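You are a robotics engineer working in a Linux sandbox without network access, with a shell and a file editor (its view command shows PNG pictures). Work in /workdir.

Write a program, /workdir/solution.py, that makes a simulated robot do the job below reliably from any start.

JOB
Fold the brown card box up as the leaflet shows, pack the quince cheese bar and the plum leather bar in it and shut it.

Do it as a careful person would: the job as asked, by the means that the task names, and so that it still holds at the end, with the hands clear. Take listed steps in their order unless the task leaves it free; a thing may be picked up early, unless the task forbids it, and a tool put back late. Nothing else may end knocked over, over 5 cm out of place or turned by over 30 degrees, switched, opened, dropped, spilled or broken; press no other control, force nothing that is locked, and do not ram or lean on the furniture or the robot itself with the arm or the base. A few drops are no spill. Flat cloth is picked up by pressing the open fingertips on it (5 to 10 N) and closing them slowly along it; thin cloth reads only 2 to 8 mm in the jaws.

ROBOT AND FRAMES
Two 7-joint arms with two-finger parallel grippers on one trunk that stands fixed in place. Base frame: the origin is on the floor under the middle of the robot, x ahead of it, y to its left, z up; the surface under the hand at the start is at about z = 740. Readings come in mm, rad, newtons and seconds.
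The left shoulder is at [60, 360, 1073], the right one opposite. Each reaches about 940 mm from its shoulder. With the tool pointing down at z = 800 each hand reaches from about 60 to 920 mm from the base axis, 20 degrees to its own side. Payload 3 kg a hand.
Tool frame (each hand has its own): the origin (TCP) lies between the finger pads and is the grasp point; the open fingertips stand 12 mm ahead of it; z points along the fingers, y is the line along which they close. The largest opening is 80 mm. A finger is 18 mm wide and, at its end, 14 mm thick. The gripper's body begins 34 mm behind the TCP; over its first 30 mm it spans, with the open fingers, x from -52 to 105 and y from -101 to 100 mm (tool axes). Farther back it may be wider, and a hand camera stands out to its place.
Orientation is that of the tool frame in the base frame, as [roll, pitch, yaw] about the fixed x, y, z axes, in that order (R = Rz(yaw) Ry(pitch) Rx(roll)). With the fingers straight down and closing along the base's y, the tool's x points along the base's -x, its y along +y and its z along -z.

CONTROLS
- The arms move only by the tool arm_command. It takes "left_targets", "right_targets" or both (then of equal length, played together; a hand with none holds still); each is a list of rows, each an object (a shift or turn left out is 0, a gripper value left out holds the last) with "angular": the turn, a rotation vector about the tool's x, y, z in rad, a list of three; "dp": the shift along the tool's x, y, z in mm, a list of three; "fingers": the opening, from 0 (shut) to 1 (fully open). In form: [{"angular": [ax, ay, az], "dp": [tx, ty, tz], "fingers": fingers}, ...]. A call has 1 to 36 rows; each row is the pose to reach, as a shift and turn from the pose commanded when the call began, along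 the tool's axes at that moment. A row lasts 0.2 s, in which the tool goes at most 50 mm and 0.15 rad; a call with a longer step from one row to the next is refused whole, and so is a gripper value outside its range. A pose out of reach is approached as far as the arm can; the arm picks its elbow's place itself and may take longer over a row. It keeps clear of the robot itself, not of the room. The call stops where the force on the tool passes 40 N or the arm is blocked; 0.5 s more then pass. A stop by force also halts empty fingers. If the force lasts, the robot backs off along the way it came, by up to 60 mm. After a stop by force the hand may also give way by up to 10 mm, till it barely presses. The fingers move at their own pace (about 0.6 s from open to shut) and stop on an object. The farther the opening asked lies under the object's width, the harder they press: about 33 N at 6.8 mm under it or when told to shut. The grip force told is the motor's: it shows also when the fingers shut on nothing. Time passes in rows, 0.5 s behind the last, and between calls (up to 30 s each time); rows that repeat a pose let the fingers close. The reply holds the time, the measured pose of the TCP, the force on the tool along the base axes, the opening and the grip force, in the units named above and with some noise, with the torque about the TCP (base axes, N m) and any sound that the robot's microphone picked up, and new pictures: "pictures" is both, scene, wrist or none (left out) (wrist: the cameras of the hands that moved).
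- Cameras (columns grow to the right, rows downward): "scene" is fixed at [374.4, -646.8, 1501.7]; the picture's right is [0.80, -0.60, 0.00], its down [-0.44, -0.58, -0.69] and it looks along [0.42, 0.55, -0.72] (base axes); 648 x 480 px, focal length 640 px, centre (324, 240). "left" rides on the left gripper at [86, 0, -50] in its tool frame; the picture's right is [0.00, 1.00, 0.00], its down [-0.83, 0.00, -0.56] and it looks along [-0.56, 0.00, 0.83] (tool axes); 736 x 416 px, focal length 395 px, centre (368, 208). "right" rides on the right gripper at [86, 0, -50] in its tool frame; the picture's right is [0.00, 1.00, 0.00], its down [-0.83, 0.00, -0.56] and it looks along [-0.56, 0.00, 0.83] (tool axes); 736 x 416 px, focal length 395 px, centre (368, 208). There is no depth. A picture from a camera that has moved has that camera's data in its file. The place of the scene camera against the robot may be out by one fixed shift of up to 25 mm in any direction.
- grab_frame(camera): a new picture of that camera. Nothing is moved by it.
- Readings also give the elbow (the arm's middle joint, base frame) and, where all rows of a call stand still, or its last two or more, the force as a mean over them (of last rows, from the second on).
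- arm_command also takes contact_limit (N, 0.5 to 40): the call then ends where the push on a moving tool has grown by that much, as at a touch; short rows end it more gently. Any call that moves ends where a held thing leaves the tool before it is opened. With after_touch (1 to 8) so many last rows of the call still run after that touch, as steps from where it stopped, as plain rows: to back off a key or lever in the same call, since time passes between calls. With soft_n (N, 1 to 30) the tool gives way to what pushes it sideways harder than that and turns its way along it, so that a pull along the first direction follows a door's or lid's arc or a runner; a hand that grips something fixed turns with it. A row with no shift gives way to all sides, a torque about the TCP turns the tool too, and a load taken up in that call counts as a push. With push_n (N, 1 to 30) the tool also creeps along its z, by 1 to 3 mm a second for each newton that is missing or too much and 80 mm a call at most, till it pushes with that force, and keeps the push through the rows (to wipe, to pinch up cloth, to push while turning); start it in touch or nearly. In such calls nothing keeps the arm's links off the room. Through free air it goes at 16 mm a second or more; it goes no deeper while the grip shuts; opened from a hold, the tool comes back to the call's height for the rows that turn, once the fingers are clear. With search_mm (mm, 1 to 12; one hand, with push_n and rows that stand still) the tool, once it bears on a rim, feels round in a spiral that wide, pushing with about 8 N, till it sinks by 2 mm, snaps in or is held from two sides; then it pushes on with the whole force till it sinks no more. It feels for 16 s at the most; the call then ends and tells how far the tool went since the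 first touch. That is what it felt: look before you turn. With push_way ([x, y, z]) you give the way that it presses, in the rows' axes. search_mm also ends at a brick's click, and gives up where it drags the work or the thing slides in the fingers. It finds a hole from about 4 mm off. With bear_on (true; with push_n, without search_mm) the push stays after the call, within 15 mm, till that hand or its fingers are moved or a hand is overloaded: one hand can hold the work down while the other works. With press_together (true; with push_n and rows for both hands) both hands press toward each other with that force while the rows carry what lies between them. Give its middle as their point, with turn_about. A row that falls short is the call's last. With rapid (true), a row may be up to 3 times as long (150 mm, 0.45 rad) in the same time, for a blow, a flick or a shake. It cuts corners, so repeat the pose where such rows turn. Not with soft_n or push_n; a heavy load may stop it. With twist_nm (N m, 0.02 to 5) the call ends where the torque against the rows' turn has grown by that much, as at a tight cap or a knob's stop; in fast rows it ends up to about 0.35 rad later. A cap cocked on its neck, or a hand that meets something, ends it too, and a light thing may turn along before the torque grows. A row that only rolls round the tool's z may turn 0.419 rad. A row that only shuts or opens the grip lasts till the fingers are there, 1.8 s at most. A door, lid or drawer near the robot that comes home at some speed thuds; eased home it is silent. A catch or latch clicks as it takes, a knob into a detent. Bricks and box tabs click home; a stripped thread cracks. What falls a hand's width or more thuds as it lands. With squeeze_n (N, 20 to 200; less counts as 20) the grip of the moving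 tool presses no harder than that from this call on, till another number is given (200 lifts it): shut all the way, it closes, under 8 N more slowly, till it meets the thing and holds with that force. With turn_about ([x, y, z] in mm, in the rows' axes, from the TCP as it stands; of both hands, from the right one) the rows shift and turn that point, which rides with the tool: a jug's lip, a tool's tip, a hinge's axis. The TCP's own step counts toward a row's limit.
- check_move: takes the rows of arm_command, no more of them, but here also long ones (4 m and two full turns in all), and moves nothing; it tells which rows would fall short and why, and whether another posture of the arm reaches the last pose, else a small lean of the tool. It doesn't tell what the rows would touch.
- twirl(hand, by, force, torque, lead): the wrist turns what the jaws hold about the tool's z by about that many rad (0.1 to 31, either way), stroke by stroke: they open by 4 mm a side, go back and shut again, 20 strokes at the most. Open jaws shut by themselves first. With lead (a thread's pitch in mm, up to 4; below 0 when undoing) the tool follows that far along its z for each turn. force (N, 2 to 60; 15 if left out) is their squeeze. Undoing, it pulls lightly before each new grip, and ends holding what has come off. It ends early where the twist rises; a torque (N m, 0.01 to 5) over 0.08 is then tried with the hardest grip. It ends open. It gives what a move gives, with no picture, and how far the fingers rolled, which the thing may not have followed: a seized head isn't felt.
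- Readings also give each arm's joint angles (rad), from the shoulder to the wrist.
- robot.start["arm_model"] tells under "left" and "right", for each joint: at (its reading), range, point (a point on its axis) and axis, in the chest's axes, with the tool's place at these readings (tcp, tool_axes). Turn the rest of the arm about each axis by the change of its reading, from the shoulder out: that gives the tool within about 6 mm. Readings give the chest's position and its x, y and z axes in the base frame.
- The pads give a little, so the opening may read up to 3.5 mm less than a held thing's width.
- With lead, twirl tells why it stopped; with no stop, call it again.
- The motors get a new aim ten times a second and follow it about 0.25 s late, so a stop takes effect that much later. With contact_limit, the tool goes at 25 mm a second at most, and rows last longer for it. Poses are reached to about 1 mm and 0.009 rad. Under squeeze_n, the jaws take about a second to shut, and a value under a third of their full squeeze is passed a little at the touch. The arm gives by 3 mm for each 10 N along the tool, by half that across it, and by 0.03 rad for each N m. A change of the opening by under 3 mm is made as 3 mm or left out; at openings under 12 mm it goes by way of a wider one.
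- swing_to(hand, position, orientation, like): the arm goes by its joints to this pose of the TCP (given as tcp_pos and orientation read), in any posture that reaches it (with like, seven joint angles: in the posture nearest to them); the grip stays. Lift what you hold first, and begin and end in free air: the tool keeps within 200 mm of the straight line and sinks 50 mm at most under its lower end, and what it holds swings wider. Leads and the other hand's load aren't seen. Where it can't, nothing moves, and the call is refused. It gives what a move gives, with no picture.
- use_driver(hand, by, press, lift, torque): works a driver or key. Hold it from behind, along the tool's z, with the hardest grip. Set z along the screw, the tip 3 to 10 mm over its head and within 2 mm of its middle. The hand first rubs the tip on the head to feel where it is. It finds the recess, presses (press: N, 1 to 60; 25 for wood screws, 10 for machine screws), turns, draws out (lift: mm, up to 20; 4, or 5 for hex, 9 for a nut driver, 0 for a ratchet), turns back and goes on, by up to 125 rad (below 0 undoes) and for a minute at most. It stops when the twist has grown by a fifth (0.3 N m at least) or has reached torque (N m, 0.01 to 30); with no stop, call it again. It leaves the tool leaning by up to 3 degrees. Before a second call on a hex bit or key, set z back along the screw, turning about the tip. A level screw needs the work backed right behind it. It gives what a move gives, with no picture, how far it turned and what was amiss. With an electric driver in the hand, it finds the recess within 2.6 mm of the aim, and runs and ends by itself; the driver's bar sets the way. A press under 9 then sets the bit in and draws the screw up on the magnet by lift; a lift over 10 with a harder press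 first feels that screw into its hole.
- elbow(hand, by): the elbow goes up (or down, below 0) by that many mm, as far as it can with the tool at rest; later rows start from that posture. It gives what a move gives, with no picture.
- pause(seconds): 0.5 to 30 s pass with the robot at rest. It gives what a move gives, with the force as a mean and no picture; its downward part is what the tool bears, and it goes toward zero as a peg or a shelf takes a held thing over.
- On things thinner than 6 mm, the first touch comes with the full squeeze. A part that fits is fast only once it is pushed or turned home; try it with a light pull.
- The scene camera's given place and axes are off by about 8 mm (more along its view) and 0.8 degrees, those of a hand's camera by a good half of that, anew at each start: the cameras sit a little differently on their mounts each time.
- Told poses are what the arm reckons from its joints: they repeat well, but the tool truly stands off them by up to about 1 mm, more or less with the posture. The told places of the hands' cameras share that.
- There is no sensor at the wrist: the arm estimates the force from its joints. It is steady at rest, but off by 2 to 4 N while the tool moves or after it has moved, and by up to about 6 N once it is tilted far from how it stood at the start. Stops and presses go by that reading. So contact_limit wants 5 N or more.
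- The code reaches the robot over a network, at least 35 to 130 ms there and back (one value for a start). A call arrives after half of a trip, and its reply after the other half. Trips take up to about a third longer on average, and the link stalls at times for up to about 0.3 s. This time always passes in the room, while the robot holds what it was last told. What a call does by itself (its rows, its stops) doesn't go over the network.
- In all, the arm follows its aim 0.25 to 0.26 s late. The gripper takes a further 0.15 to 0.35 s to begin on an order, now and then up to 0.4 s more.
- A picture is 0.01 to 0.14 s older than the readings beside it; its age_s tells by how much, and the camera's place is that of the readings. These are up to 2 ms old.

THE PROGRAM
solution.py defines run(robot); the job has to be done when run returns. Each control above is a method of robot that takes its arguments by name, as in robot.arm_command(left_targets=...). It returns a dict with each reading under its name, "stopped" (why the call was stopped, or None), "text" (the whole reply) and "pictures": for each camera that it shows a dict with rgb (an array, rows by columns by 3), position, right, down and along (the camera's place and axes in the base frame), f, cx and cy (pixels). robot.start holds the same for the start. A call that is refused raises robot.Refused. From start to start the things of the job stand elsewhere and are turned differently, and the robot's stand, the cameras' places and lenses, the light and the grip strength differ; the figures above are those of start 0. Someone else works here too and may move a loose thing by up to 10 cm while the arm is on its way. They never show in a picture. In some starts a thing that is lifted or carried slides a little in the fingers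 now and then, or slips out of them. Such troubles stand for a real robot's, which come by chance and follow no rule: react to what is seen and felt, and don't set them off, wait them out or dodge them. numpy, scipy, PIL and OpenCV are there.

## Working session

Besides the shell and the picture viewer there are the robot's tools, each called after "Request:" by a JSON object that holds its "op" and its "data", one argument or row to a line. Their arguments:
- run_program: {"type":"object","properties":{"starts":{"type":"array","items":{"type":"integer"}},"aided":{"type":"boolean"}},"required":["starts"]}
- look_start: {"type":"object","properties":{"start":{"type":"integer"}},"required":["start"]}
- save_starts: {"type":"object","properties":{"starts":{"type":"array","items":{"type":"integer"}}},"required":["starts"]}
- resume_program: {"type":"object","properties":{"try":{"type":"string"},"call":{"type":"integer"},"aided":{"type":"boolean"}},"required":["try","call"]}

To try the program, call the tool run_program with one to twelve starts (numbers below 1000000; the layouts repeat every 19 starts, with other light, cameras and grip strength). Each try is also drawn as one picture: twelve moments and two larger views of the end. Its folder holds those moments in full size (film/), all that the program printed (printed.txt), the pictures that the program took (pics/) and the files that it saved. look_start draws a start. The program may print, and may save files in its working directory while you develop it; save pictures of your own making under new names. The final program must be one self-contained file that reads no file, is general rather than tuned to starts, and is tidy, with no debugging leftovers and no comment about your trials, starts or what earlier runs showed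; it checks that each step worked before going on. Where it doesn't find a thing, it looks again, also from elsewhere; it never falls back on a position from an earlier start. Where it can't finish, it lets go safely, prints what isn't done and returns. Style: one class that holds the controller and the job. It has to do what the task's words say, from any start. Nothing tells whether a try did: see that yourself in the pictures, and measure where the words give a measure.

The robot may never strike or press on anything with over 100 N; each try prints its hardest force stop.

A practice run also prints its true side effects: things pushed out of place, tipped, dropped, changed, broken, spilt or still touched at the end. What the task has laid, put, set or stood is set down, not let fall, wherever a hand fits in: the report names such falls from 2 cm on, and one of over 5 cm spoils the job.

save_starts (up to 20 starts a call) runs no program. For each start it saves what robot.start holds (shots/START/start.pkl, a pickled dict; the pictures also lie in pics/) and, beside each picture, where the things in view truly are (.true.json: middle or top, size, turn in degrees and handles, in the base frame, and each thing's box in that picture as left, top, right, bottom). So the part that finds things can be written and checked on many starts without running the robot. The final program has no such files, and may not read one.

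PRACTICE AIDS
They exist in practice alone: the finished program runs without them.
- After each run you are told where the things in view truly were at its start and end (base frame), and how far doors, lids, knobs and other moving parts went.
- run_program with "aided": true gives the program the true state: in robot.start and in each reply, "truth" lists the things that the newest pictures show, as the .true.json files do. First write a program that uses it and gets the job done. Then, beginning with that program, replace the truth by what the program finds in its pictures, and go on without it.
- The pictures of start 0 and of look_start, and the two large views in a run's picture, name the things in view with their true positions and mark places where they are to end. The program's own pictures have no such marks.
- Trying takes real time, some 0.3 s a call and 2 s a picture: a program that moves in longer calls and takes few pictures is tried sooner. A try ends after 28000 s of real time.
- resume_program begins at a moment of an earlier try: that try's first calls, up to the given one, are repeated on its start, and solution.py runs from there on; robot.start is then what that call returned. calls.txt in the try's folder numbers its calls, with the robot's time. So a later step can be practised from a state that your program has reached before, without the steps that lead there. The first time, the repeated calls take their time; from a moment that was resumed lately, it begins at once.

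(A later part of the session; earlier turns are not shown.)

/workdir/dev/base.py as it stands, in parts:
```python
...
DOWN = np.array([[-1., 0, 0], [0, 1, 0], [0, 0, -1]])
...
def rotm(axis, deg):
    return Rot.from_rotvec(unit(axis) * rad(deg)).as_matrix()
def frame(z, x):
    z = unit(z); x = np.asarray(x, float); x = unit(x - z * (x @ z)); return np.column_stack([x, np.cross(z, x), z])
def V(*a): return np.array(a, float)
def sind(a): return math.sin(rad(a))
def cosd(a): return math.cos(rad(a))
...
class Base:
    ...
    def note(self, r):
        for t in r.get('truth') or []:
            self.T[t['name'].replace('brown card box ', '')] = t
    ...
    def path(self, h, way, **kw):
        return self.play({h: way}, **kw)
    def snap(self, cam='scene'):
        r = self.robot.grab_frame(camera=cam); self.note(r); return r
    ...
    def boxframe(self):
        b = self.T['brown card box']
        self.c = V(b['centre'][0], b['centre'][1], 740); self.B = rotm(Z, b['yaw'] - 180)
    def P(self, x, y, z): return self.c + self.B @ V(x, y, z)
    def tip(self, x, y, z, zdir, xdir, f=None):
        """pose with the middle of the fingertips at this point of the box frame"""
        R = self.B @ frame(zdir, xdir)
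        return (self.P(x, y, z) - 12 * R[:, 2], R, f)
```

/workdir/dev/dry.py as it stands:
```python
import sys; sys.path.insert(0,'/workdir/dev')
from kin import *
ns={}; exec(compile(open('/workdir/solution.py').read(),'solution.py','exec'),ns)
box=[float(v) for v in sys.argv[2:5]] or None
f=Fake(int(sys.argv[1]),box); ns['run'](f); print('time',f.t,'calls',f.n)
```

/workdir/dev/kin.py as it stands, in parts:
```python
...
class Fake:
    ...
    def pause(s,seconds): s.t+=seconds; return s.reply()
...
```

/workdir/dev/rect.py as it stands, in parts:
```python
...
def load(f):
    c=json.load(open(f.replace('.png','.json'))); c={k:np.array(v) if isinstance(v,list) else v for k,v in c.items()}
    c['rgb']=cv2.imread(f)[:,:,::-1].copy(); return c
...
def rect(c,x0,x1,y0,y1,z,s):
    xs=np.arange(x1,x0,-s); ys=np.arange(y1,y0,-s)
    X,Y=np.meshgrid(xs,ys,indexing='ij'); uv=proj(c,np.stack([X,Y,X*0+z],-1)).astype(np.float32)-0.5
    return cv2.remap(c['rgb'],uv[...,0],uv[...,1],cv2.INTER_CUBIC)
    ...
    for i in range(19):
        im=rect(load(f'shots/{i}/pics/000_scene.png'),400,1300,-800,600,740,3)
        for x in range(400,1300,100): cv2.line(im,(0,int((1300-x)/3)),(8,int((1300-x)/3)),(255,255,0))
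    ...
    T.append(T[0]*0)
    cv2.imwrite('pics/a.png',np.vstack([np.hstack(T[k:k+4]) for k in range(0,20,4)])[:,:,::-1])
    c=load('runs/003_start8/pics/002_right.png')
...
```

View /workdir/pics/leaf.png

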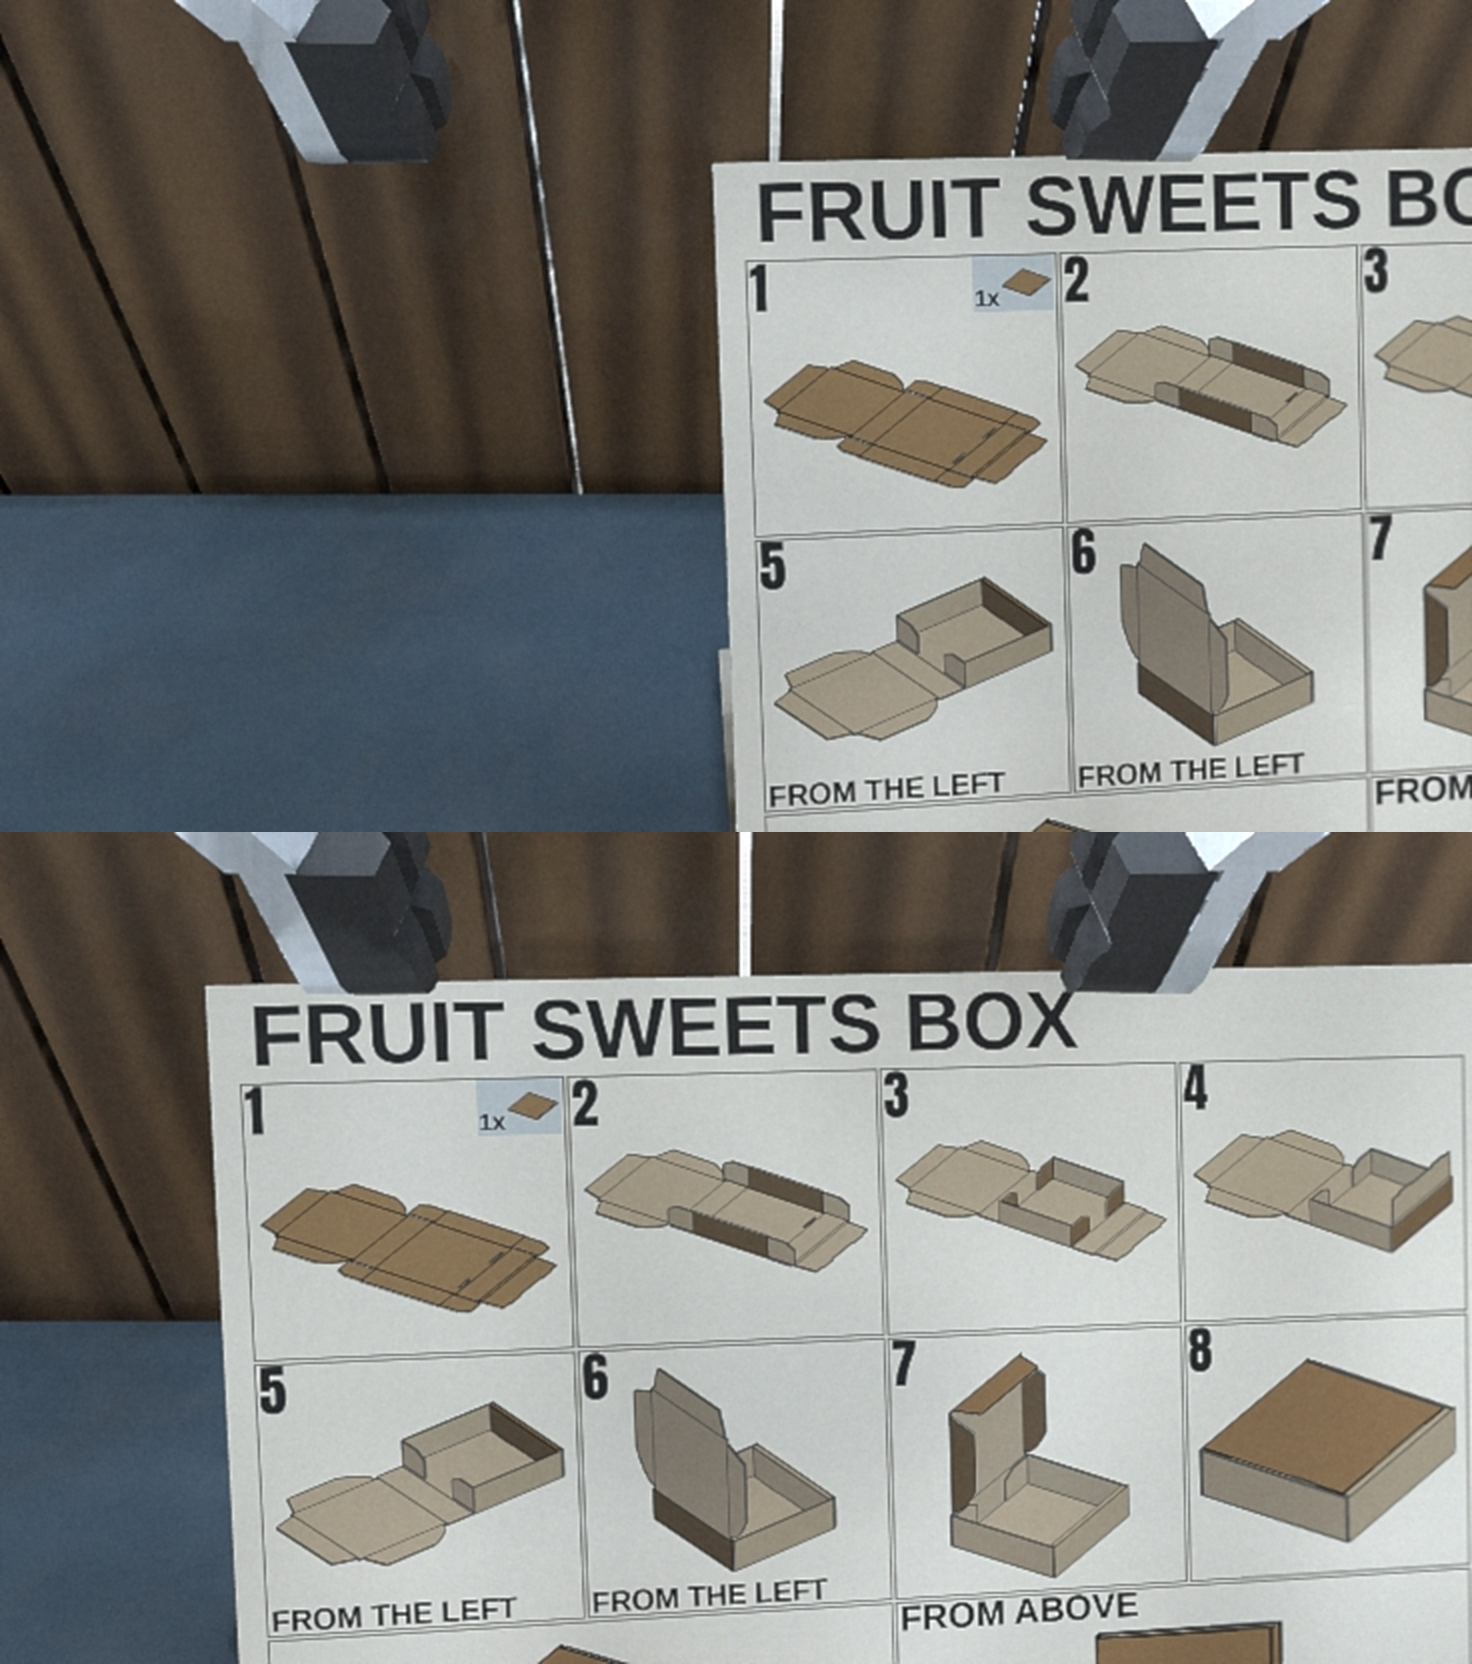

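```bash
cd /workdir; cat > dev/t1.py <<'E'
import sys; sys.path.insert(0,'dev')
from rect import *
T=[]
for i in range(19):
    im=rect(load(f'shots/{i}/pics/000_scene.png'),450,1150,-750,550,740,3)
    for x in range(500,1150,100): cv2.line(im,(0,int((1150-x)/3)),(500,int((1150-x)/3)),(255,255,0) if x==900 else (120,120,0))
    for y in range(-700,550,100): cv2.line(im,(int((550-y)/3),0),(int((550-y)/3),8 if y else 300),(255,255,0))
    cv2.putText(im,str(i),(12,30),0,0.8,(0,255,0),2)
    T.append(im)
T.append(T[0]*0)
cv2.imwrite('pics/a.png',np.vstack([np.hstack(T[k:k+4]) for k in range(0,20,4)])[:,:,::-1])
E
python3 dev/t1.py
```

```text
(no output)
```

View /workdir/pics/a.png

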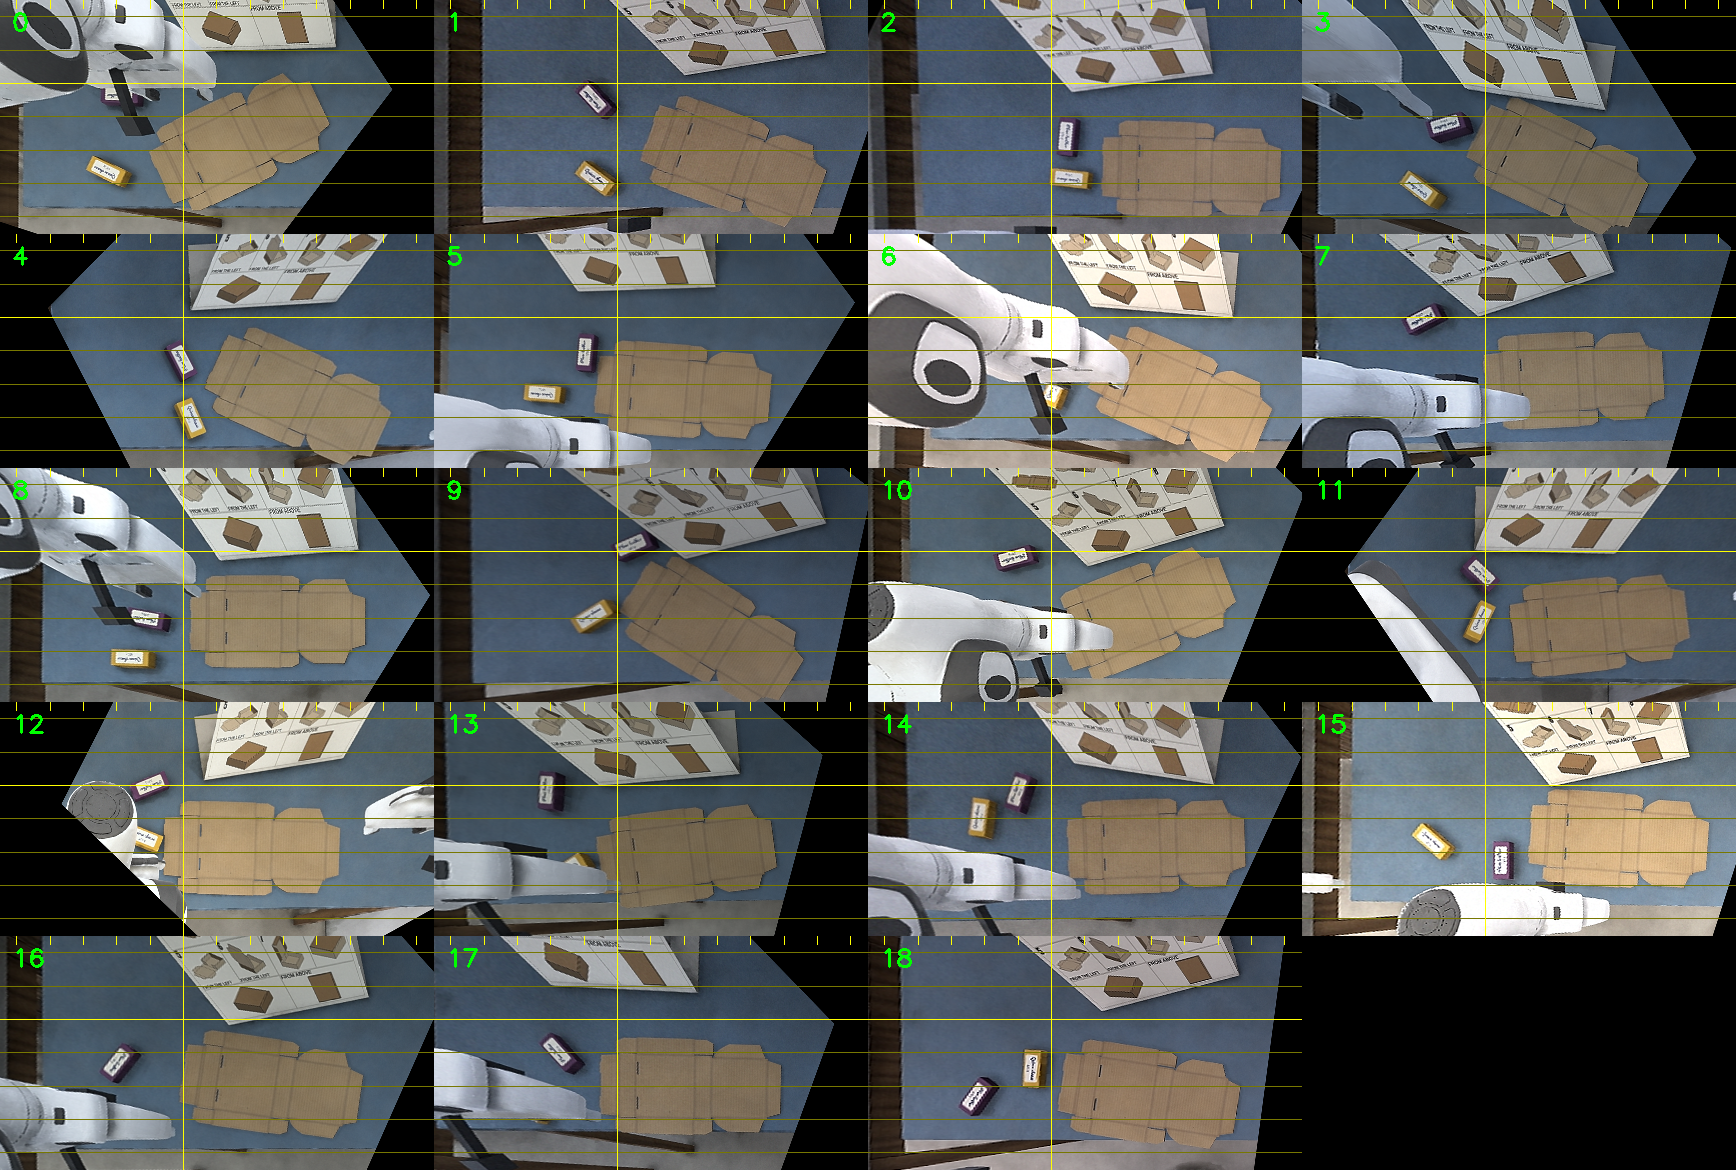

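```bash
cd /workdir; cat > dev/job.py <<'E'

def wrap(a): return (a + 180) % 360 - 180
class Job(Base):
    edge = 516
    def where(self, snap=False):
        if snap: self.snap('scene')
        self.boxframe(); self.yaw = wrap(self.T['brown card box']['yaw'] - 180)
    def rest(self, h):
        s = 1 if h == 'left' else -1
        p = self.cmd[h][0]
        self.path(h, [(V(p[0], p[1], max(p[2], 900)),), (V(520, s * 420, 1000), frame(-Z, V(0, s, 0)), 1)])
    # ---- drag the flat blank
    def drag(self, cx, cy):
        h = 'right'
        for k in range(4):
            self.where(True); self.show('drag', [h])
            d = V(cx, cy, 740) - self.c
            if abs(d[0]) < 5 and abs(d[1]) < 20 and abs(self.yaw) < 2.5: return True
            at = V(0, -30, 0)
            p0 = self.P(*at); p1 = V(cx, cy, 740) + at
            p1 = p0 + (p1 - p0) / 0.85
            R0 = self.B @ DOWN; R1 = rotm(Z, -self.yaw / 0.9) @ R0
            self.path(h, [(p0 + Z * 40, R0, 1), (p0 + Z * 20, R0)])
            self.path(h, [(p0 + Z * 7.5, R0)] * 2, step=7)
            self.path(h, [(p1 + Z * 7.5, R1)], step=15, astep=0.06); self.show('  dragged', [h])
            self.path(h, [(p1 + Z * 30, R1)])
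    # ---- the side next to the robot
    def side(self):
        h = 'right'; self.where(True)
        s = -1 if abs(self.yaw) < 90 else 1
        out = V(s, 0, 0); xdir = V(0, s, 0); y = 0
        def pose(u, w, phi, o):
            return self.tip(*(out * (91.5 + u) + Z * w + Y * y), out * sind(phi) - Z * cosd(phi), xdir, o / 80)
        def fork(phi, o, press):
            ey = V(cosd(phi), sind(phi))
            corner = V(-4, 3 - press)
            M = corner + ey * (o / 2 + (0 if phi < 0 else 14))
            if phi > 0: M = M - V(14, 0)
            return pose(M[0], M[1], phi, o)
        def show(t): self.show(t, [h]); print('      open', self.r['right_opening'], self.r['right_finger_force'], 'tq', self.r['right_ft_torque'])
        self.path(h, [fork(0, 60, -60), fork(-35, 60, -30), fork(-35, 60, -3)])
        self.path(h, [fork(-35, 60, 6)] * 2, step=5); show('press')
        return
E
python3 - <<'E'
import numpy as np, math
# fork geometry: where does the flap edge meet finger B, by tool angle and opening
for o in (36,41,46):
  for phi in (-45,-35,-20,0,15,30):
    ey=np.array([math.cos(math.radians(phi)),math.sin(math.radians(phi))]); ez=np.array([ey[1],-ey[0]])
    low=np.array([-3,3.]); inner=low+(ey*14 if phi>0 else 0)
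    B=inner+ey*o
    # edge of flap on line B - t*ez
    best=None
    for th in np.arange(-30,120,.1):
        r=math.radians(th); E=np.array([47.5*math.cos(r)+1.5*math.sin(r),1.5+47.5*math.sin(r)-1.5*math.cos(r)])
        d=(E-B)@ey; t=-(E-B)@ez
        if t>0 and abs(d)<.1: best=(round(th),round(t)); break
    print(o,phi,B.round(0),best)
E
```

```text
36 -45 [ 22. -22.] (3, 35)
36 -35 [ 26. -18.] (13, 35)
36 -20 [31. -9.] (28, 34)
36 0 [33.  3.] (48, 33)
36 15 [45. 16.] (20, 0)
36 30 [40. 28.] None
41 -45 [ 26. -26.] (-6, 30)
41 -35 [ 31. -21.] (4, 29)
41 -20 [ 36. -11.] (19, 28)
41 0 [38.  3.] (39, 27)
41 15 [50. 17.] None
41 30 [45. 30.] None
46 -45 [ 30. -30.] (-18, 22)
46 -35 [ 35. -23.] (-7, 21)
46 -20 [ 40. -13.] (8, 20)
46 0 [43.  3.] (27, 19)
46 15 [55. 19.] None
46 30 [49. 33.] None
```

```bash
cd /workdir; cat > dev/job.py <<'E'

def wrap(a): return (a + 180) % 360 - 180
class Job(Base):
    edge = 516
    def where(self, snap=False):
        if snap: self.snap('scene')
        self.boxframe(); self.yaw = wrap(self.T['brown card box']['yaw'] - 180)
    def rest(self, h):
        s = 1 if h == 'left' else -1
        p = self.cmd[h][0]
        self.path(h, [(V(p[0], p[1], max(p[2], 900)),), (V(520, s * 420, 1000), frame(-Z, V(0, s, 0)), 1)])
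    # ---- drag the flat blank
    def drag(self, cx, cy):
        h = 'right'
        for k in range(4):
            self.where(); self.show('drag', [h])
            d = V(cx, cy, 740) - self.c
            if abs(d[0]) < 5 and abs(d[1]) < 25 and abs(self.yaw) < 2.5: return True
            at = V(0, -30, 0)
            p0 = self.P(*at); p1 = V(cx, cy, 740) + at
            p1 = p0 + (p1 - p0) / 0.85
            R0 = self.B @ DOWN; R1 = rotm(Z, -self.yaw / 0.9) @ R0
            self.path(h, [(p0 + Z * 40, R0, 1), (p0 + Z * 20, R0)])
            self.path(h, [(p0 + Z * 7.5, R0)] * 2, step=7)
            self.path(h, [(p1 + Z * 7.5, R1)], step=15, astep=0.06); self.show('  dragged', [h])
            self.path(h, [(p1 + Z * 30, R1)])
    # ---- the side next to the robot
    def side(self):
        h = 'right'; self.where()
        s = -1 if abs(self.yaw) < 90 else 1
        out = V(s, 0, 0); xdir = V(0, s, 0); y = -20
        def pose(u, w, phi, o):
            return self.tip(*(out * (91.5 + u) + Z * w + Y * y), out * sind(phi) - Z * cosd(phi), xdir, o / 80)
        def fork(phi, o, press):
            ey = V(cosd(phi), sind(phi))
            inner = V(-3, 3 - press) if phi <= 0 else V(-17, 3 - press) + 14 * ey
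            M = inner + ey * o / 2
            return pose(M[0], M[1], phi, o)
        def show(t): self.show(t, [h]); print('      open', self.r['right_opening'], self.r['right_finger_force'], 'tq', self.r['right_ft_torque'])
        self.path(h, [fork(0, 46, -70), fork(-40, 46, -40), fork(-40, 46, -3)]); show('above')
        self.path(h, [fork(-40, 46, 7)] * 2, step=5); show('press')
        for a, b in ((-40, -20), (-20, 0), (0, 28)):
            self.path(h, [fork(p, 46, 7) for p in np.linspace(a, b, 5)[1:]]); show('fork %d' % b)
        self.path(h, [fork(28, 46, -3), pose(10, 12, 0, 80)]); show('upright')
        self.path(h, [pose(4, 12, 0, 0)] * 2); show('pinch')
        for a in (10, 18):
            self.path(h, [pose(4 - 10.5 * sind(a), 1.5 + 10.5 * cosd(a), -a, 0)] * 2); show('over %d' % a)
        self.path(h, [pose(4, 12, 0, 0), pose(4, 12, 0, 40), pose(4, 12, 0, 40)]); show('rel')
        self.r = self.robot.pause(seconds=3); self.note(self.r); show('3s')
E
cat > dev/e2.py <<'E'
def run(robot):
    j = Job(robot)
    j.rest('left')
    j.drag(j.edge + 16 + 91.5, -110)
    j.side()
    j.snap('scene')
E
cat dev/base.py dev/job.py dev/e2.py > solution.py; python3 dev/dry.py 14 623 -110 0 | grep -v open | cut -c1-200
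```

```text
drag t=3 box 623 -110 741 180 0 |  | r[ -73.9 -143.   231. ] F[0. 0. 0.]
   [fake call 2]  right SHORT 4 0.02 right LIMIT j6 [1.41, 0.97, -0.74, 2.5, 0.0, -0.55, -0.52]
above t=8 box 623 -110 741 180 0 |  | r[-106.1  -20.    -8.8] F[0. 0. 0.]
   [fake call 3]  right SHORT 4 0.03 right LIMIT j6 [1.45, 1.03, -0.79, 2.49, -0.09, -0.55, -0.38]
press t=9 box 623 -110 741 180 0 |  | r[-106.1  -20.   -18.8] F[0. 0. 0.]
fork -20 t=11 box 623 -110 741 180 0 |  | r[-110.1  -20.   -11.9] F[0. 0. 0.]
fork 0 t=12 box 623 -110 741 180 0 |  | r[-111.5  -20.    -4. ] F[0. 0. 0.]
fork 28 t=13 box 623 -110 741 180 0 |  | r[-107.2  -20.    13.4] F[0. 0. 0.]
upright t=15 box 623 -110 741 180 0 |  | r[-101.5  -20.    12. ] F[0. 0. 0.]
pinch t=16 box 623 -110 741 180 0 |  | r[-95.5 -20.   12. ] F[0. 0. 0.]
over 10 t=17 box 623 -110 741 180 0 |  | r[-93.7 -20.   11.8] F[0. 0. 0.]
over 18 t=18 box 623 -110 741 180 0 |  | r[-92.3 -20.   11.5] F[0. 0. 0.]
rel t=20 box 623 -110 741 180 0 |  | r[-95.5 -20.   12. ] F[0. 0. 0.]
3s t=23 box 623 -110 741 180 0 |  | r[-95.5 -20.   12. ] F[0. 0. 0.]
time 23.0 calls 11
```

```bash
cd /workdir; sed -i 's/fork(-40,/fork(-35,/g; s/((-40, -20)/((-35, -20)/' dev/job.py; cat dev/base.py dev/job.py dev/e2.py > solution.py; python3 dev/dry.py 14 623 -110 0 | grep fake | cut -c1-200
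```

```text
   [fake call 2]  right LIMIT j6 [1.42, 0.98, -0.86, 2.49, -0.35, -0.54, -0.25]
   [fake call 3]  right LIMIT j6 [1.41, 1.01, -0.84, 2.48, -0.33, -0.56, -0.24]
```

Request:
{"op": "run_program", "data": {
  "starts": [14],
  "aided": true
}}

```text
start 14: the program ran to its end; ended at 37 s after 21 calls; force stops 1, the hardest at 40 N; side effects: none; picture: runs/011_start14/film.png
truly, at the start (base frame, mm): brown card box middle [729.0, -227.0, 741.0], turned -179.0 degrees; quince cheese bar middle [818.0, 205.0, 750.0], turned -9.0 degrees; brown card box inside top [729.0, -229.0, 743.0], turned -179.0 degrees; plum leather bar middle [890.0, 91.0, 750.0], turned -19.0 degrees; brown card box right side middle [613.0, -229.0, 741.0], turned to 0.0 degrees (shut 90.0, open 0.0); brown card box right back ear middle [615.0, -339.0, 741.0], turned to 0.0 degrees (shut 90.0, open 0.0); brown card box right front ear middle [612.0, -116.0, 741.0], turned to -0.0 degrees (shut 90.0, open 0.0); brown card box back wall middle [730.0, -338.0, 741.0], turned to -0.0 degrees (shut 90.0, open 0.0); brown card box right lid wing middle [626.0, -448.0, 741.0], turned to 0.0 degrees (shut 90.0, open 0.0); brown card box front wall middle [727.0, -116.0, 741.0], turned to -0.0 degrees (shut 90.0, open 0.0); brown card box wall top middle [727.0, -89.0, 741.0], turned to -0.0 degrees (shut 90.0, open 0.0); brown card box inner wall middle [726.0, -62.0, 741.0], turned to 0.0 degrees (shut 90.0, open 0.0); brown card box lid middle [732.0, -443.0, 741.0], turned to 0.0 degrees (shut 90.0, open 0.0); brown card box left side middle [844.0, -225.0, 741.0], turned to 0.0 degrees (shut 90.0, open 0.0); brown card box left back ear middle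 [846.0, -336.0, 741.0], turned to 0.0 degrees (shut 90.0, open 0.0); brown card box left front ear middle [843.0, -113.0, 741.0], turned to -0.0 degrees (shut 90.0, open 0.0)
truly, at the end (base frame, mm): brown card box middle [612.0, -118.0, 742.0], turned -180.0 degrees; quince cheese bar middle [818.0, 205.0, 750.0], turned -9.0 degrees; brown card box inside top [612.0, -120.0, 743.0], turned -180.0 degrees; plum leather bar middle [890.0, 91.0, 750.0], turned -19.0 degrees; brown card box right side middle [498.0, -118.0, 735.0], turned to -16.7 degrees (shut 90.0, open 0.0); brown card box right back ear middle [498.0, -228.0, 735.0], turned to 1.1 degrees (shut 90.0, open 0.0); brown card box back wall middle [612.0, -229.0, 742.0], turned to 0.0 degrees (shut 90.0, open 0.0); brown card box right front ear middle [497.0, -5.0, 735.0], turned to 1.3 degrees (shut 90.0, open 0.0); brown card box front wall middle [612.0, -7.0, 742.0], turned to 0.6 degrees (shut 90.0, open 0.0); brown card box wall top middle [612.0, 20.0, 742.0], turned to -0.0 degrees (shut 90.0, open 0.0); brown card box left side middle [728.0, -118.0, 742.0], turned to 0.2 degrees (shut 90.0, open 0.0); brown card box inner wall middle [612.0, 47.0, 742.0], turned to -0.0 degrees (shut 90.0, open 0.0); brown card box right lid wing middle [507.0, -337.0, 742.0], turned to 0.2 degrees (shut 90.0, open 0.0); brown card box lid middle [612.0, -334.0, 742.0], turned to -0.0 degrees (shut 90.0, open 0.0); brown card box left back ear middle [728.0, -228.0, 742.0], turned to 0.3 degrees (shut 90.0, open 0.0); brown card box left front ear middle [728.0, -5.0, 742.0], turned to 0.3 degrees (shut 90.0, open 0.0)
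truly, parts that move: brown card box right side turns from 90 (shut) to 0 (open) degrees: 0 at the start, -50.2 to 0.1 on the way, -16.7 at the end; brown card box right back ear turns from 90 (shut) to 0 (open) degrees: 0 at the start, 0 to 1.1 on the way, 1.1 at the end; brown card box right front ear turns from 90 (shut) to 0 (open) degrees: -0 at the start, -0 to 1.3 on the way, 1.3 at the end; brown card box back wall turns from 90 (shut) to 0 (open) degrees: -0 at the start, -0.4 to -0 on the way, 0 at the end; brown card box right lid wing turns from 90 (shut) to 0 (open) degrees: 0 at the start, 0 to 0.2 on the way, 0.2 at the end; brown card box front wall turns from 90 (shut) to 0 (open) degrees: -0 at the start, -0 to 0.6 on the way, 0.6 at the end; brown card box wall top turns from 90 (shut) to 0 (open) degrees: -0 at the start, -0 to -0 on the way, -0 at the end; brown card box inner wall turns from 90 (shut) to 0 (open) degrees: 0 at the start, 0 to 0 on the way, -0 at the end
drag t=4 box 729 -227 741 -179 0 |  | r[-180.2  -22.8  231. ] F[ 1.5 -1.3  0.2]
  dragged t=10 box 635 -127 741 -178 0 |  | r[-117.7  108.3    2.9] F[ 3.5 -3.7 16.9]
drag t=11 box 634 -127 742 -178 0 |  | r[-29.    7.9  18.3] F[-0.4  0.4  1.7]
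  dragged t=14 box 626 -113 741 -179 0 |  | r[ -9.3 -11.7   3.1] F[ 5.7 -7.5 16. ]
drag t=15 box 625 -113 742 -179 0 |  | r[ -4.3 -24.2  17.2] F[-0.3  0.1  0.2]
   stopped: stopped in row 19 (right hand): the force on the tool passed its limit at 40 N (the readings are from after the stop); the commanded pose is now the measured one
above t=20 box 606 -114 792 -179 30 | RBE=1.1 RFE=1.3 RS=-3.5 | r[-106.9  -15.9    3.6] F[ 0.7 -0.5  0.7]
      open 46.0 0.1 tq [0.16, 0.32, 0.13]
press t=22 box 611 -117 742 -180 0 | FW=0.6 RBE=1.1 RFE=1.3 RS=-50.2 | r[-110.3  -18.5  -10.2] F[-8.5  1.7 21.3]
      open 45.8 0.1 tq [0.25, 0.08, 0.11]
fork -20 t=23 box 612 -117 741 -180 0 | FW=0.6 RBE=1.1 RFE=1.3 RS=-31.2 | r[-112.3  -18.4   -5.8] F[-9.8 -0.1 18.7]
      open 45.8 0.0 tq [0.06, -0.07, -0.12]
fork 0 t=25 box 612 -118 741 -180 0 | FW=0.6 RBE=1.1 RFE=1.3 RS=-21.0 | r[-112.7  -18.5    2.4] F[-7.4  0.8 18.9]
      open 44.9 0.1 tq [0.22, -0.14, -0.07]
fork 28 t=26 box 612 -118 741 -180 0 | FW=0.6 RBE=1.1 RFE=1.3 RS=-20.6 | r[-108.3  -18.5   18. ] F[-8.5  2.  16.2]
      open 43.8 0.0 tq [0.15, -0.13, 0.09]
upright t=28 box 612 -118 742 -180 0 | FW=0.6 RBE=1.1 RFE=1.3 RS=-16.7 | r[-100.7  -21.6   11.2] F[ 1.2 -1.3  1.1]
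      open 80.0 0.3 tq [0.29, 0.33, -0.04]
pinch t=29 box 612 -118 742 -180 0 | FW=0.6 RBE=1.1 RFE=1.3 RS=-16.7 | r[-95.1 -21.5  11.2] F[ 2.  -0.3  2.3]
      open 0.0 27.7 tq [-0.05, 0.33, -0.06]
over 10 t=30 box 612 -118 742 -180 0 | FW=0.6 RBE=1.1 RFE=1.3 RS=-16.7 | r[-93.5 -21.   11.3] F[-0.4 -1.6 -0.3]
      open 0.0 27.6 tq [0.29, -0.07, -0.04]
over 18 t=31 box 612 -118 742 -180 0 | FW=0.6 RBE=1.1 RFE=1.3 RS=-16.7 | r[-92.2 -21.2  10.6] F[ 0.3 -1.2 -0.8]
      open 0.0 27.5 tq [0.19, -0.02, -0.01]
rel t=33 box 612 -118 742 -180 0 | FW=0.6 RBE=1.1 RFE=1.3 RS=-16.7 | r[-95.1 -20.9  11.3] F[ 0.8 -2.2  0.5]
      open 40.0 0.1 tq [0.18, 0.21, -0.07]
3s t=37 box 612 -118 742 -180 0 | FW=0.6 RBE=1.1 RFE=1.3 RS=-16.7 | r[-95.1 -20.9  11.3] F[ 0.8 -2.2  0.4]
      open 40.0 0.0 tq [0.17, 0.2, -0.09]
```

```bash
cd /workdir; python3 - <<'E'
s=open('dev/job.py').read()
s=s.replace("""        self.path(h, [fork(0, 46, -70), fork(-35, 46, -40), fork(-35, 46, -3)]); show('above')
""","""        p, R, f = fork(-35, 60, -4)
        self.path(h, [(p - 90 * R[:, 2] + Z * 10, R, f), (p - 40 * R[:, 2], R, f), (p, R, f), fork(-35, 47, -4)]); show('above')
""").replace("fork(-35, 46, 7)","fork(-35, 47, 7)").replace("fork(p, 46, 7)","fork(p, 47, 7)").replace("fork(28, 46, -3)","fork(28, 47, -3)")
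open('dev/job.py','w').write(s)
E
cat > dev/e2.py <<'E'
def run(robot):
    j = Job(robot)
    j.snap('scene')
    j.side()
    j.snap('scene')
E
cat dev/base.py dev/job.py dev/e2.py > solution.py; cat runs/011_start14/calls.txt | cut -c1-150
```

```text
1 3.5 s arm_command
2 5.6 s arm_command
3 6.8 s arm_command
4 10.0 s arm_command
5 10.9 s arm_command
6 12.1 s arm_command
7 13.2 s arm_command
8 14.2 s arm_command
9 14.9 s arm_command
10 20.1 s arm_command
11 21.9 s arm_command
12 23.2 s arm_command
13 24.6 s arm_command
14 26.0 s arm_command
15 27.5 s arm_command
16 29.0 s arm_command
17 30.2 s arm_command
18 31.3 s arm_command
19 33.3 s arm_command
20 36.9 s pause
21 36.9 s grab_frame
```

Request:
{"op": "resume_program", "data": {
  "try": "011_start14",
  "call": 9,
  "aided": true
}}

```text
start 14: the program ran to its end; ended at 38 s after 13 calls; force stops 0; side effects: none; picture: runs/012_start14/film.png
truly, at the start (base frame, mm): brown card box middle [729.0, -227.0, 741.0], turned -179.0 degrees; quince cheese bar middle [818.0, 205.0, 750.0], turned -9.0 degrees; brown card box inside top [729.0, -229.0, 743.0], turned -179.0 degrees; plum leather bar middle [890.0, 91.0, 750.0], turned -19.0 degrees; brown card box right side middle [613.0, -229.0, 741.0], turned to 0.0 degrees (shut 90.0, open 0.0); brown card box right back ear middle [615.0, -339.0, 741.0], turned to 0.0 degrees (shut 90.0, open 0.0); brown card box right front ear middle [612.0, -116.0, 741.0], turned to -0.0 degrees (shut 90.0, open 0.0); brown card box back wall middle [730.0, -338.0, 741.0], turned to -0.0 degrees (shut 90.0, open 0.0); brown card box right lid wing middle [626.0, -448.0, 741.0], turned to 0.0 degrees (shut 90.0, open 0.0); brown card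 box front wall middle [727.0, -116.0, 741.0], turned to -0.0 degrees (shut 90.0, open 0.0); brown card box wall top middle [727.0, -89.0, 741.0], turned to -0.0 degrees (shut 90.0, open 0.0); brown card box inner wall middle [726.0, -62.0, 741.0], turned to 0.0 degrees (shut 90.0, open 0.0); brown card box lid middle [732.0, -443.0, 741.0], turned to 0.0 degrees (shut 90.0, open 0.0); brown card box left side middle [844.0, -225.0, 741.0], turned to 0.0 degrees (shut 90.0, open 0.0); brown card box left back ear middle [846.0, -336.0, 741.0], turned to 0.0 degrees (shut 90.0, open 0.0); brown card box left front ear middle [843.0, -113.0, 741.0], turned to -0.0 degrees (shut 90.0, open 0.0)
truly, at the end (base frame, mm): brown card box middle [634.0, -112.0, 742.0], turned -179.0 degrees; quince cheese bar middle [818.0, 205.0, 750.0], turned -9.0 degrees; brown card box inside top [634.0, -114.0, 743.0], turned -179.0 degrees; plum leather bar middle [890.0, 91.0, 750.0], turned -19.0 degrees; brown card box right side middle [518.0, -114.0, 745.0], turned to 8.6 degrees (shut 90.0, open 0.0); brown card box right back ear middle [520.0, -224.0, 745.0], turned to 0.1 degrees (shut 90.0, open 0.0); brown card box right front ear middle [517.0, -1.0, 745.0], turned to 0.0 degrees (shut 90.0, open 0.0); brown card box back wall middle [636.0, -223.0, 742.0], turned to 0.0 degrees (shut 90.0, open 0.0); brown card box front wall middle [632.0, -1.0, 742.0], turned to 0.0 degrees (shut 90.0, open 0.0); brown card box wall top middle [631.0, 26.0, 742.0], turned to -0.0 degrees (shut 90.0, open 0.0); brown card box right lid wing middle [532.0, -333.0, 742.0], turned to 0.0 degrees (shut 90.0, open 0.0); brown card box inner wall middle [631.0, 53.0, 742.0], turned to -0.0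 degrees (shut 90.0, open 0.0); brown card box left side middle [749.0, -110.0, 742.0], turned to 0.1 degrees (shut 90.0, open 0.0); brown card box lid middle [637.0, -328.0, 742.0], turned to -0.0 degrees (shut 90.0, open 0.0); brown card box left back ear middle [751.0, -220.0, 742.0], turned to 0.1 degrees (shut 90.0, open 0.0); brown card box left front ear middle [747.0, 2.0, 742.0], turned to 0.0 degrees (shut 90.0, open 0.0)
truly, parts that move: brown card box right side turns from 90 (shut) to 0 (open) degrees: 0 at the start, 0 to 17 on the way, 8.6 at the end; brown card box right back ear turns from 90 (shut) to 0 (open) degrees: 0 at the start, 0 to 0.1 on the way, 0.1 at the end; brown card box right front ear turns from 90 (shut) to 0 (open) degrees: -0 at the start, -0 to -0 on the way, 0 at the end; brown card box back wall turns from 90 (shut) to 0 (open) degrees: -0 at the start, -0 to -0 on the way, 0 at the end; brown card box right lid wing turns from 90 (shut) to 0 (open) degrees: 0 at the start, 0 to 0 on the way, 0 at the end; brown card box front wall turns from 90 (shut) to 0 (open) degrees: -0 at the start, -0 to -0 on the way, 0 at the end; brown card box wall top turns from 90 (shut) to 0 (open) degrees: -0 at the start, -0 to -0 on the way, -0 at the end; brown card box inner wall turns from 90 (shut) to 0 (open) degrees: 0 at the start, 0 to 0 on the way, -0 at the end
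above t=20 box 625 -113 742 -179 0 |  | r[-107.9  -19.7   -5.5] F[ 1.1 -0.2  0.1]
      open 47.1 0.0 tq [0.05, 0.31, 0.0]
press t=21 box 625 -112 741 -179 0 |  | r[-107.7  -19.7  -11.6] F[-2.5 -4.8 15.1]
      open 47.8 3.5 tq [0.24, -0.06, 0.13]
fork -20 t=22 box 625 -112 741 -179 0 | RS=3.3 | r[-110.5  -19.6   -5.6] F[-2.  -4.2 13.4]
      open 47.5 1.7 tq [0.29, -0.08, 0.05]
fork 0 t=25 box 628 -110 741 -179 0 | RS=17.0 | r[-110.6  -17.2    2.5] F[ 0.8  1.6 10.3]
      open 48.4 4.3 tq [0.03, -0.33, 0.05]
fork 28 t=27 box 629 -112 741 -179 0 | RS=8.6 | r[-104.8  -18.5   19.2] F[ 0.7 -0.  11.1]
      open 46.4 0.1 tq [0.1, -0.31, -0.08]
upright t=28 box 634 -112 742 -179 0 | RS=8.6 | r[-101.8  -19.3   13.1] F[ 2.2 -0.6  1.4]
      open 79.6 0.1 tq [0.02, 0.4, -0.13]
pinch t=30 box 634 -112 742 -179 0 | RS=8.6 | r[-95.6 -19.6  13.2] F[-0.5  0.   0.2]
      open 0.0 27.7 tq [-0.15, 0.08, -0.03]
over 10 t=31 box 634 -112 742 -179 0 | RS=8.6 | r[-93.6 -19.7  13.1] F[ 1.6 -0.9  1.9]
      open 0.0 28.1 tq [0.12, 0.41, -0.07]
over 18 t=32 box 634 -112 742 -179 0 | RS=8.6 | r[-92.2 -20.1  12. ] F[ 1.1 -3.3  0.5]
      open 0.0 28.2 tq [0.27, 0.08, 0.13]
rel t=34 box 634 -112 742 -179 0 | RS=8.6 | r[-95.9 -19.5  13.3] F[ 1.7 -1.3  0.1]
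      open 40.0 0.1 tq [0.18, 0.32, 0.08]
3s t=38 box 634 -112 742 -179 0 | RS=8.6 | r[-95.9 -19.5  13.3] F[ 1.7 -1.2  0.1]
      open 40.0 0.0 tq [0.18, 0.31, 0.1]
```

```bash
cd /workdir; python3 - <<'E'
s=open('dev/job.py').read()
i=s.index("    # ---- the side next")
s=s[:i]+'''    # ---- the side next to the robot
    def side(self):
        h = 'right'; self.where()
        s = -1 if abs(self.yaw) < 90 else 1
        out = V(s, 0, 0); xdir = V(0, s, 0); y = -50
        def pose(th, o, r=15):
            d = out * cosd(th) + Z * sind(th)
            return self.tip(*(out * 91.5 + Z * 1.5 + Y * y + d * r), -d, xdir, o / 80)
        def show(t): self.show(t, [h]); print('      open', self.r['right_opening'], self.r['right_finger_force'], 'tq', self.r['right_ft_torque'], np.round(self.r['right_joint angles'], 2).tolist())
        self.path(h, [pose(90, 50, 90), pose(55, 50, 90), pose(20, 50, 70), pose(20, 50)]); show('at')
        self.path(h, [pose(20, 0)]); show('pinch')
        for a, b in ((20, 55), (55, 90), (90, 104)):
            self.path(h, [pose(t, 0) for t in np.linspace(a, b, 7)[1:]]); show('th %d' % b)
        self.path(h, [pose(88, 0), pose(88, 30), pose(88, 30)]); show('rel')
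        self.r = self.robot.pause(seconds=3); self.note(self.r); show('3s')
    def turn(self, cx, cy, deg, wall):
        """turn the blank by its standing wall"""
        h = 'right'; self.where()
        self.path(h, [(None, None, 0)])
        p0, R0 = self.cmd[h]
        com0 = self.P(0, -70, 0); B1 = rotm(Z, self.yaw + deg); com1 = V(cx, cy, 740) + B1 @ V(0, -70, 0)
        way = []
        for t in np.linspace(0, 1, 25)[1:]:
            Q = rotm(Z, deg * t); c = com0 + (com1 - com0) * t - X * 50 * math.sin(math.pi * t)
            way.append((c + Q @ (p0 - com0) + Z * (2 if t < 1 else 0), Q @ R0))
        self.path(h, way); self.show('turned', [h])
        self.path(h, [(None, None, 0.4)]); self.show('let go', [h])
        self.path(h, [(self.cmd[h][0] + Z * 70,)])
'''
open('dev/job.py','w').write(s)
E
cat > dev/e2.py <<'E'
def run(robot):
    j = Job(robot)
    j.snap('scene')
    j.drag(j.edge + 2 + 91.5, -110)
    j.side()
    j.turn(j.edge + 2 + 91.5, -200, -180 - j.yaw, -1)
    j.snap('scene')
    j.side()
    j.turn(j.edge - 25 + 91.5, -60, -180 - wrap(j.yaw - 180), 1)
    j.snap('scene')
    j.show('end')
E
cat dev/base.py dev/job.py dev/e2.py > solution.py; python3 dev/dry.py 14 610 -110 0 | grep fake | cut -c1-200
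```

```text
   [fake call 4]  right SHORT 24 0.15 right LIMIT j6 [0.76, 0.76, -0.51, 1.97, -2.32, -0.46, 1.25]
   [fake call 5]  right SHORT 54 0.33 right LIMIT j6 [0.64, 0.77, -0.39, 1.98, -2.32, -0.46, 1.25]
   [fake call 6]  right SHORT 43 0.26 right LIMIT j6 [0.78, 0.76, -0.52, 1.96, -2.32, -0.46, 1.25]
   [fake call 7]  right SHORT 20 0.12 right LIMIT j6 [0.78, 0.76, -0.52, 1.96, -2.32, -0.46, 1.25]
   [fake call 8]  right SHORT 66 0.38
   [fake call 9]  right LIMIT j7 [0.17, 0.84, 0.17, 1.63, -0.17, 0.72, 1.98]
   [fake call 10]  right LIMIT j7 [0.17, 0.84, 0.17, 1.63, -0.17, 0.72, 1.98]
   [fake call 11]  right LIMIT j7 [0.15, 0.7, 0.19, 1.67, -0.15, 0.82, 1.97]
```

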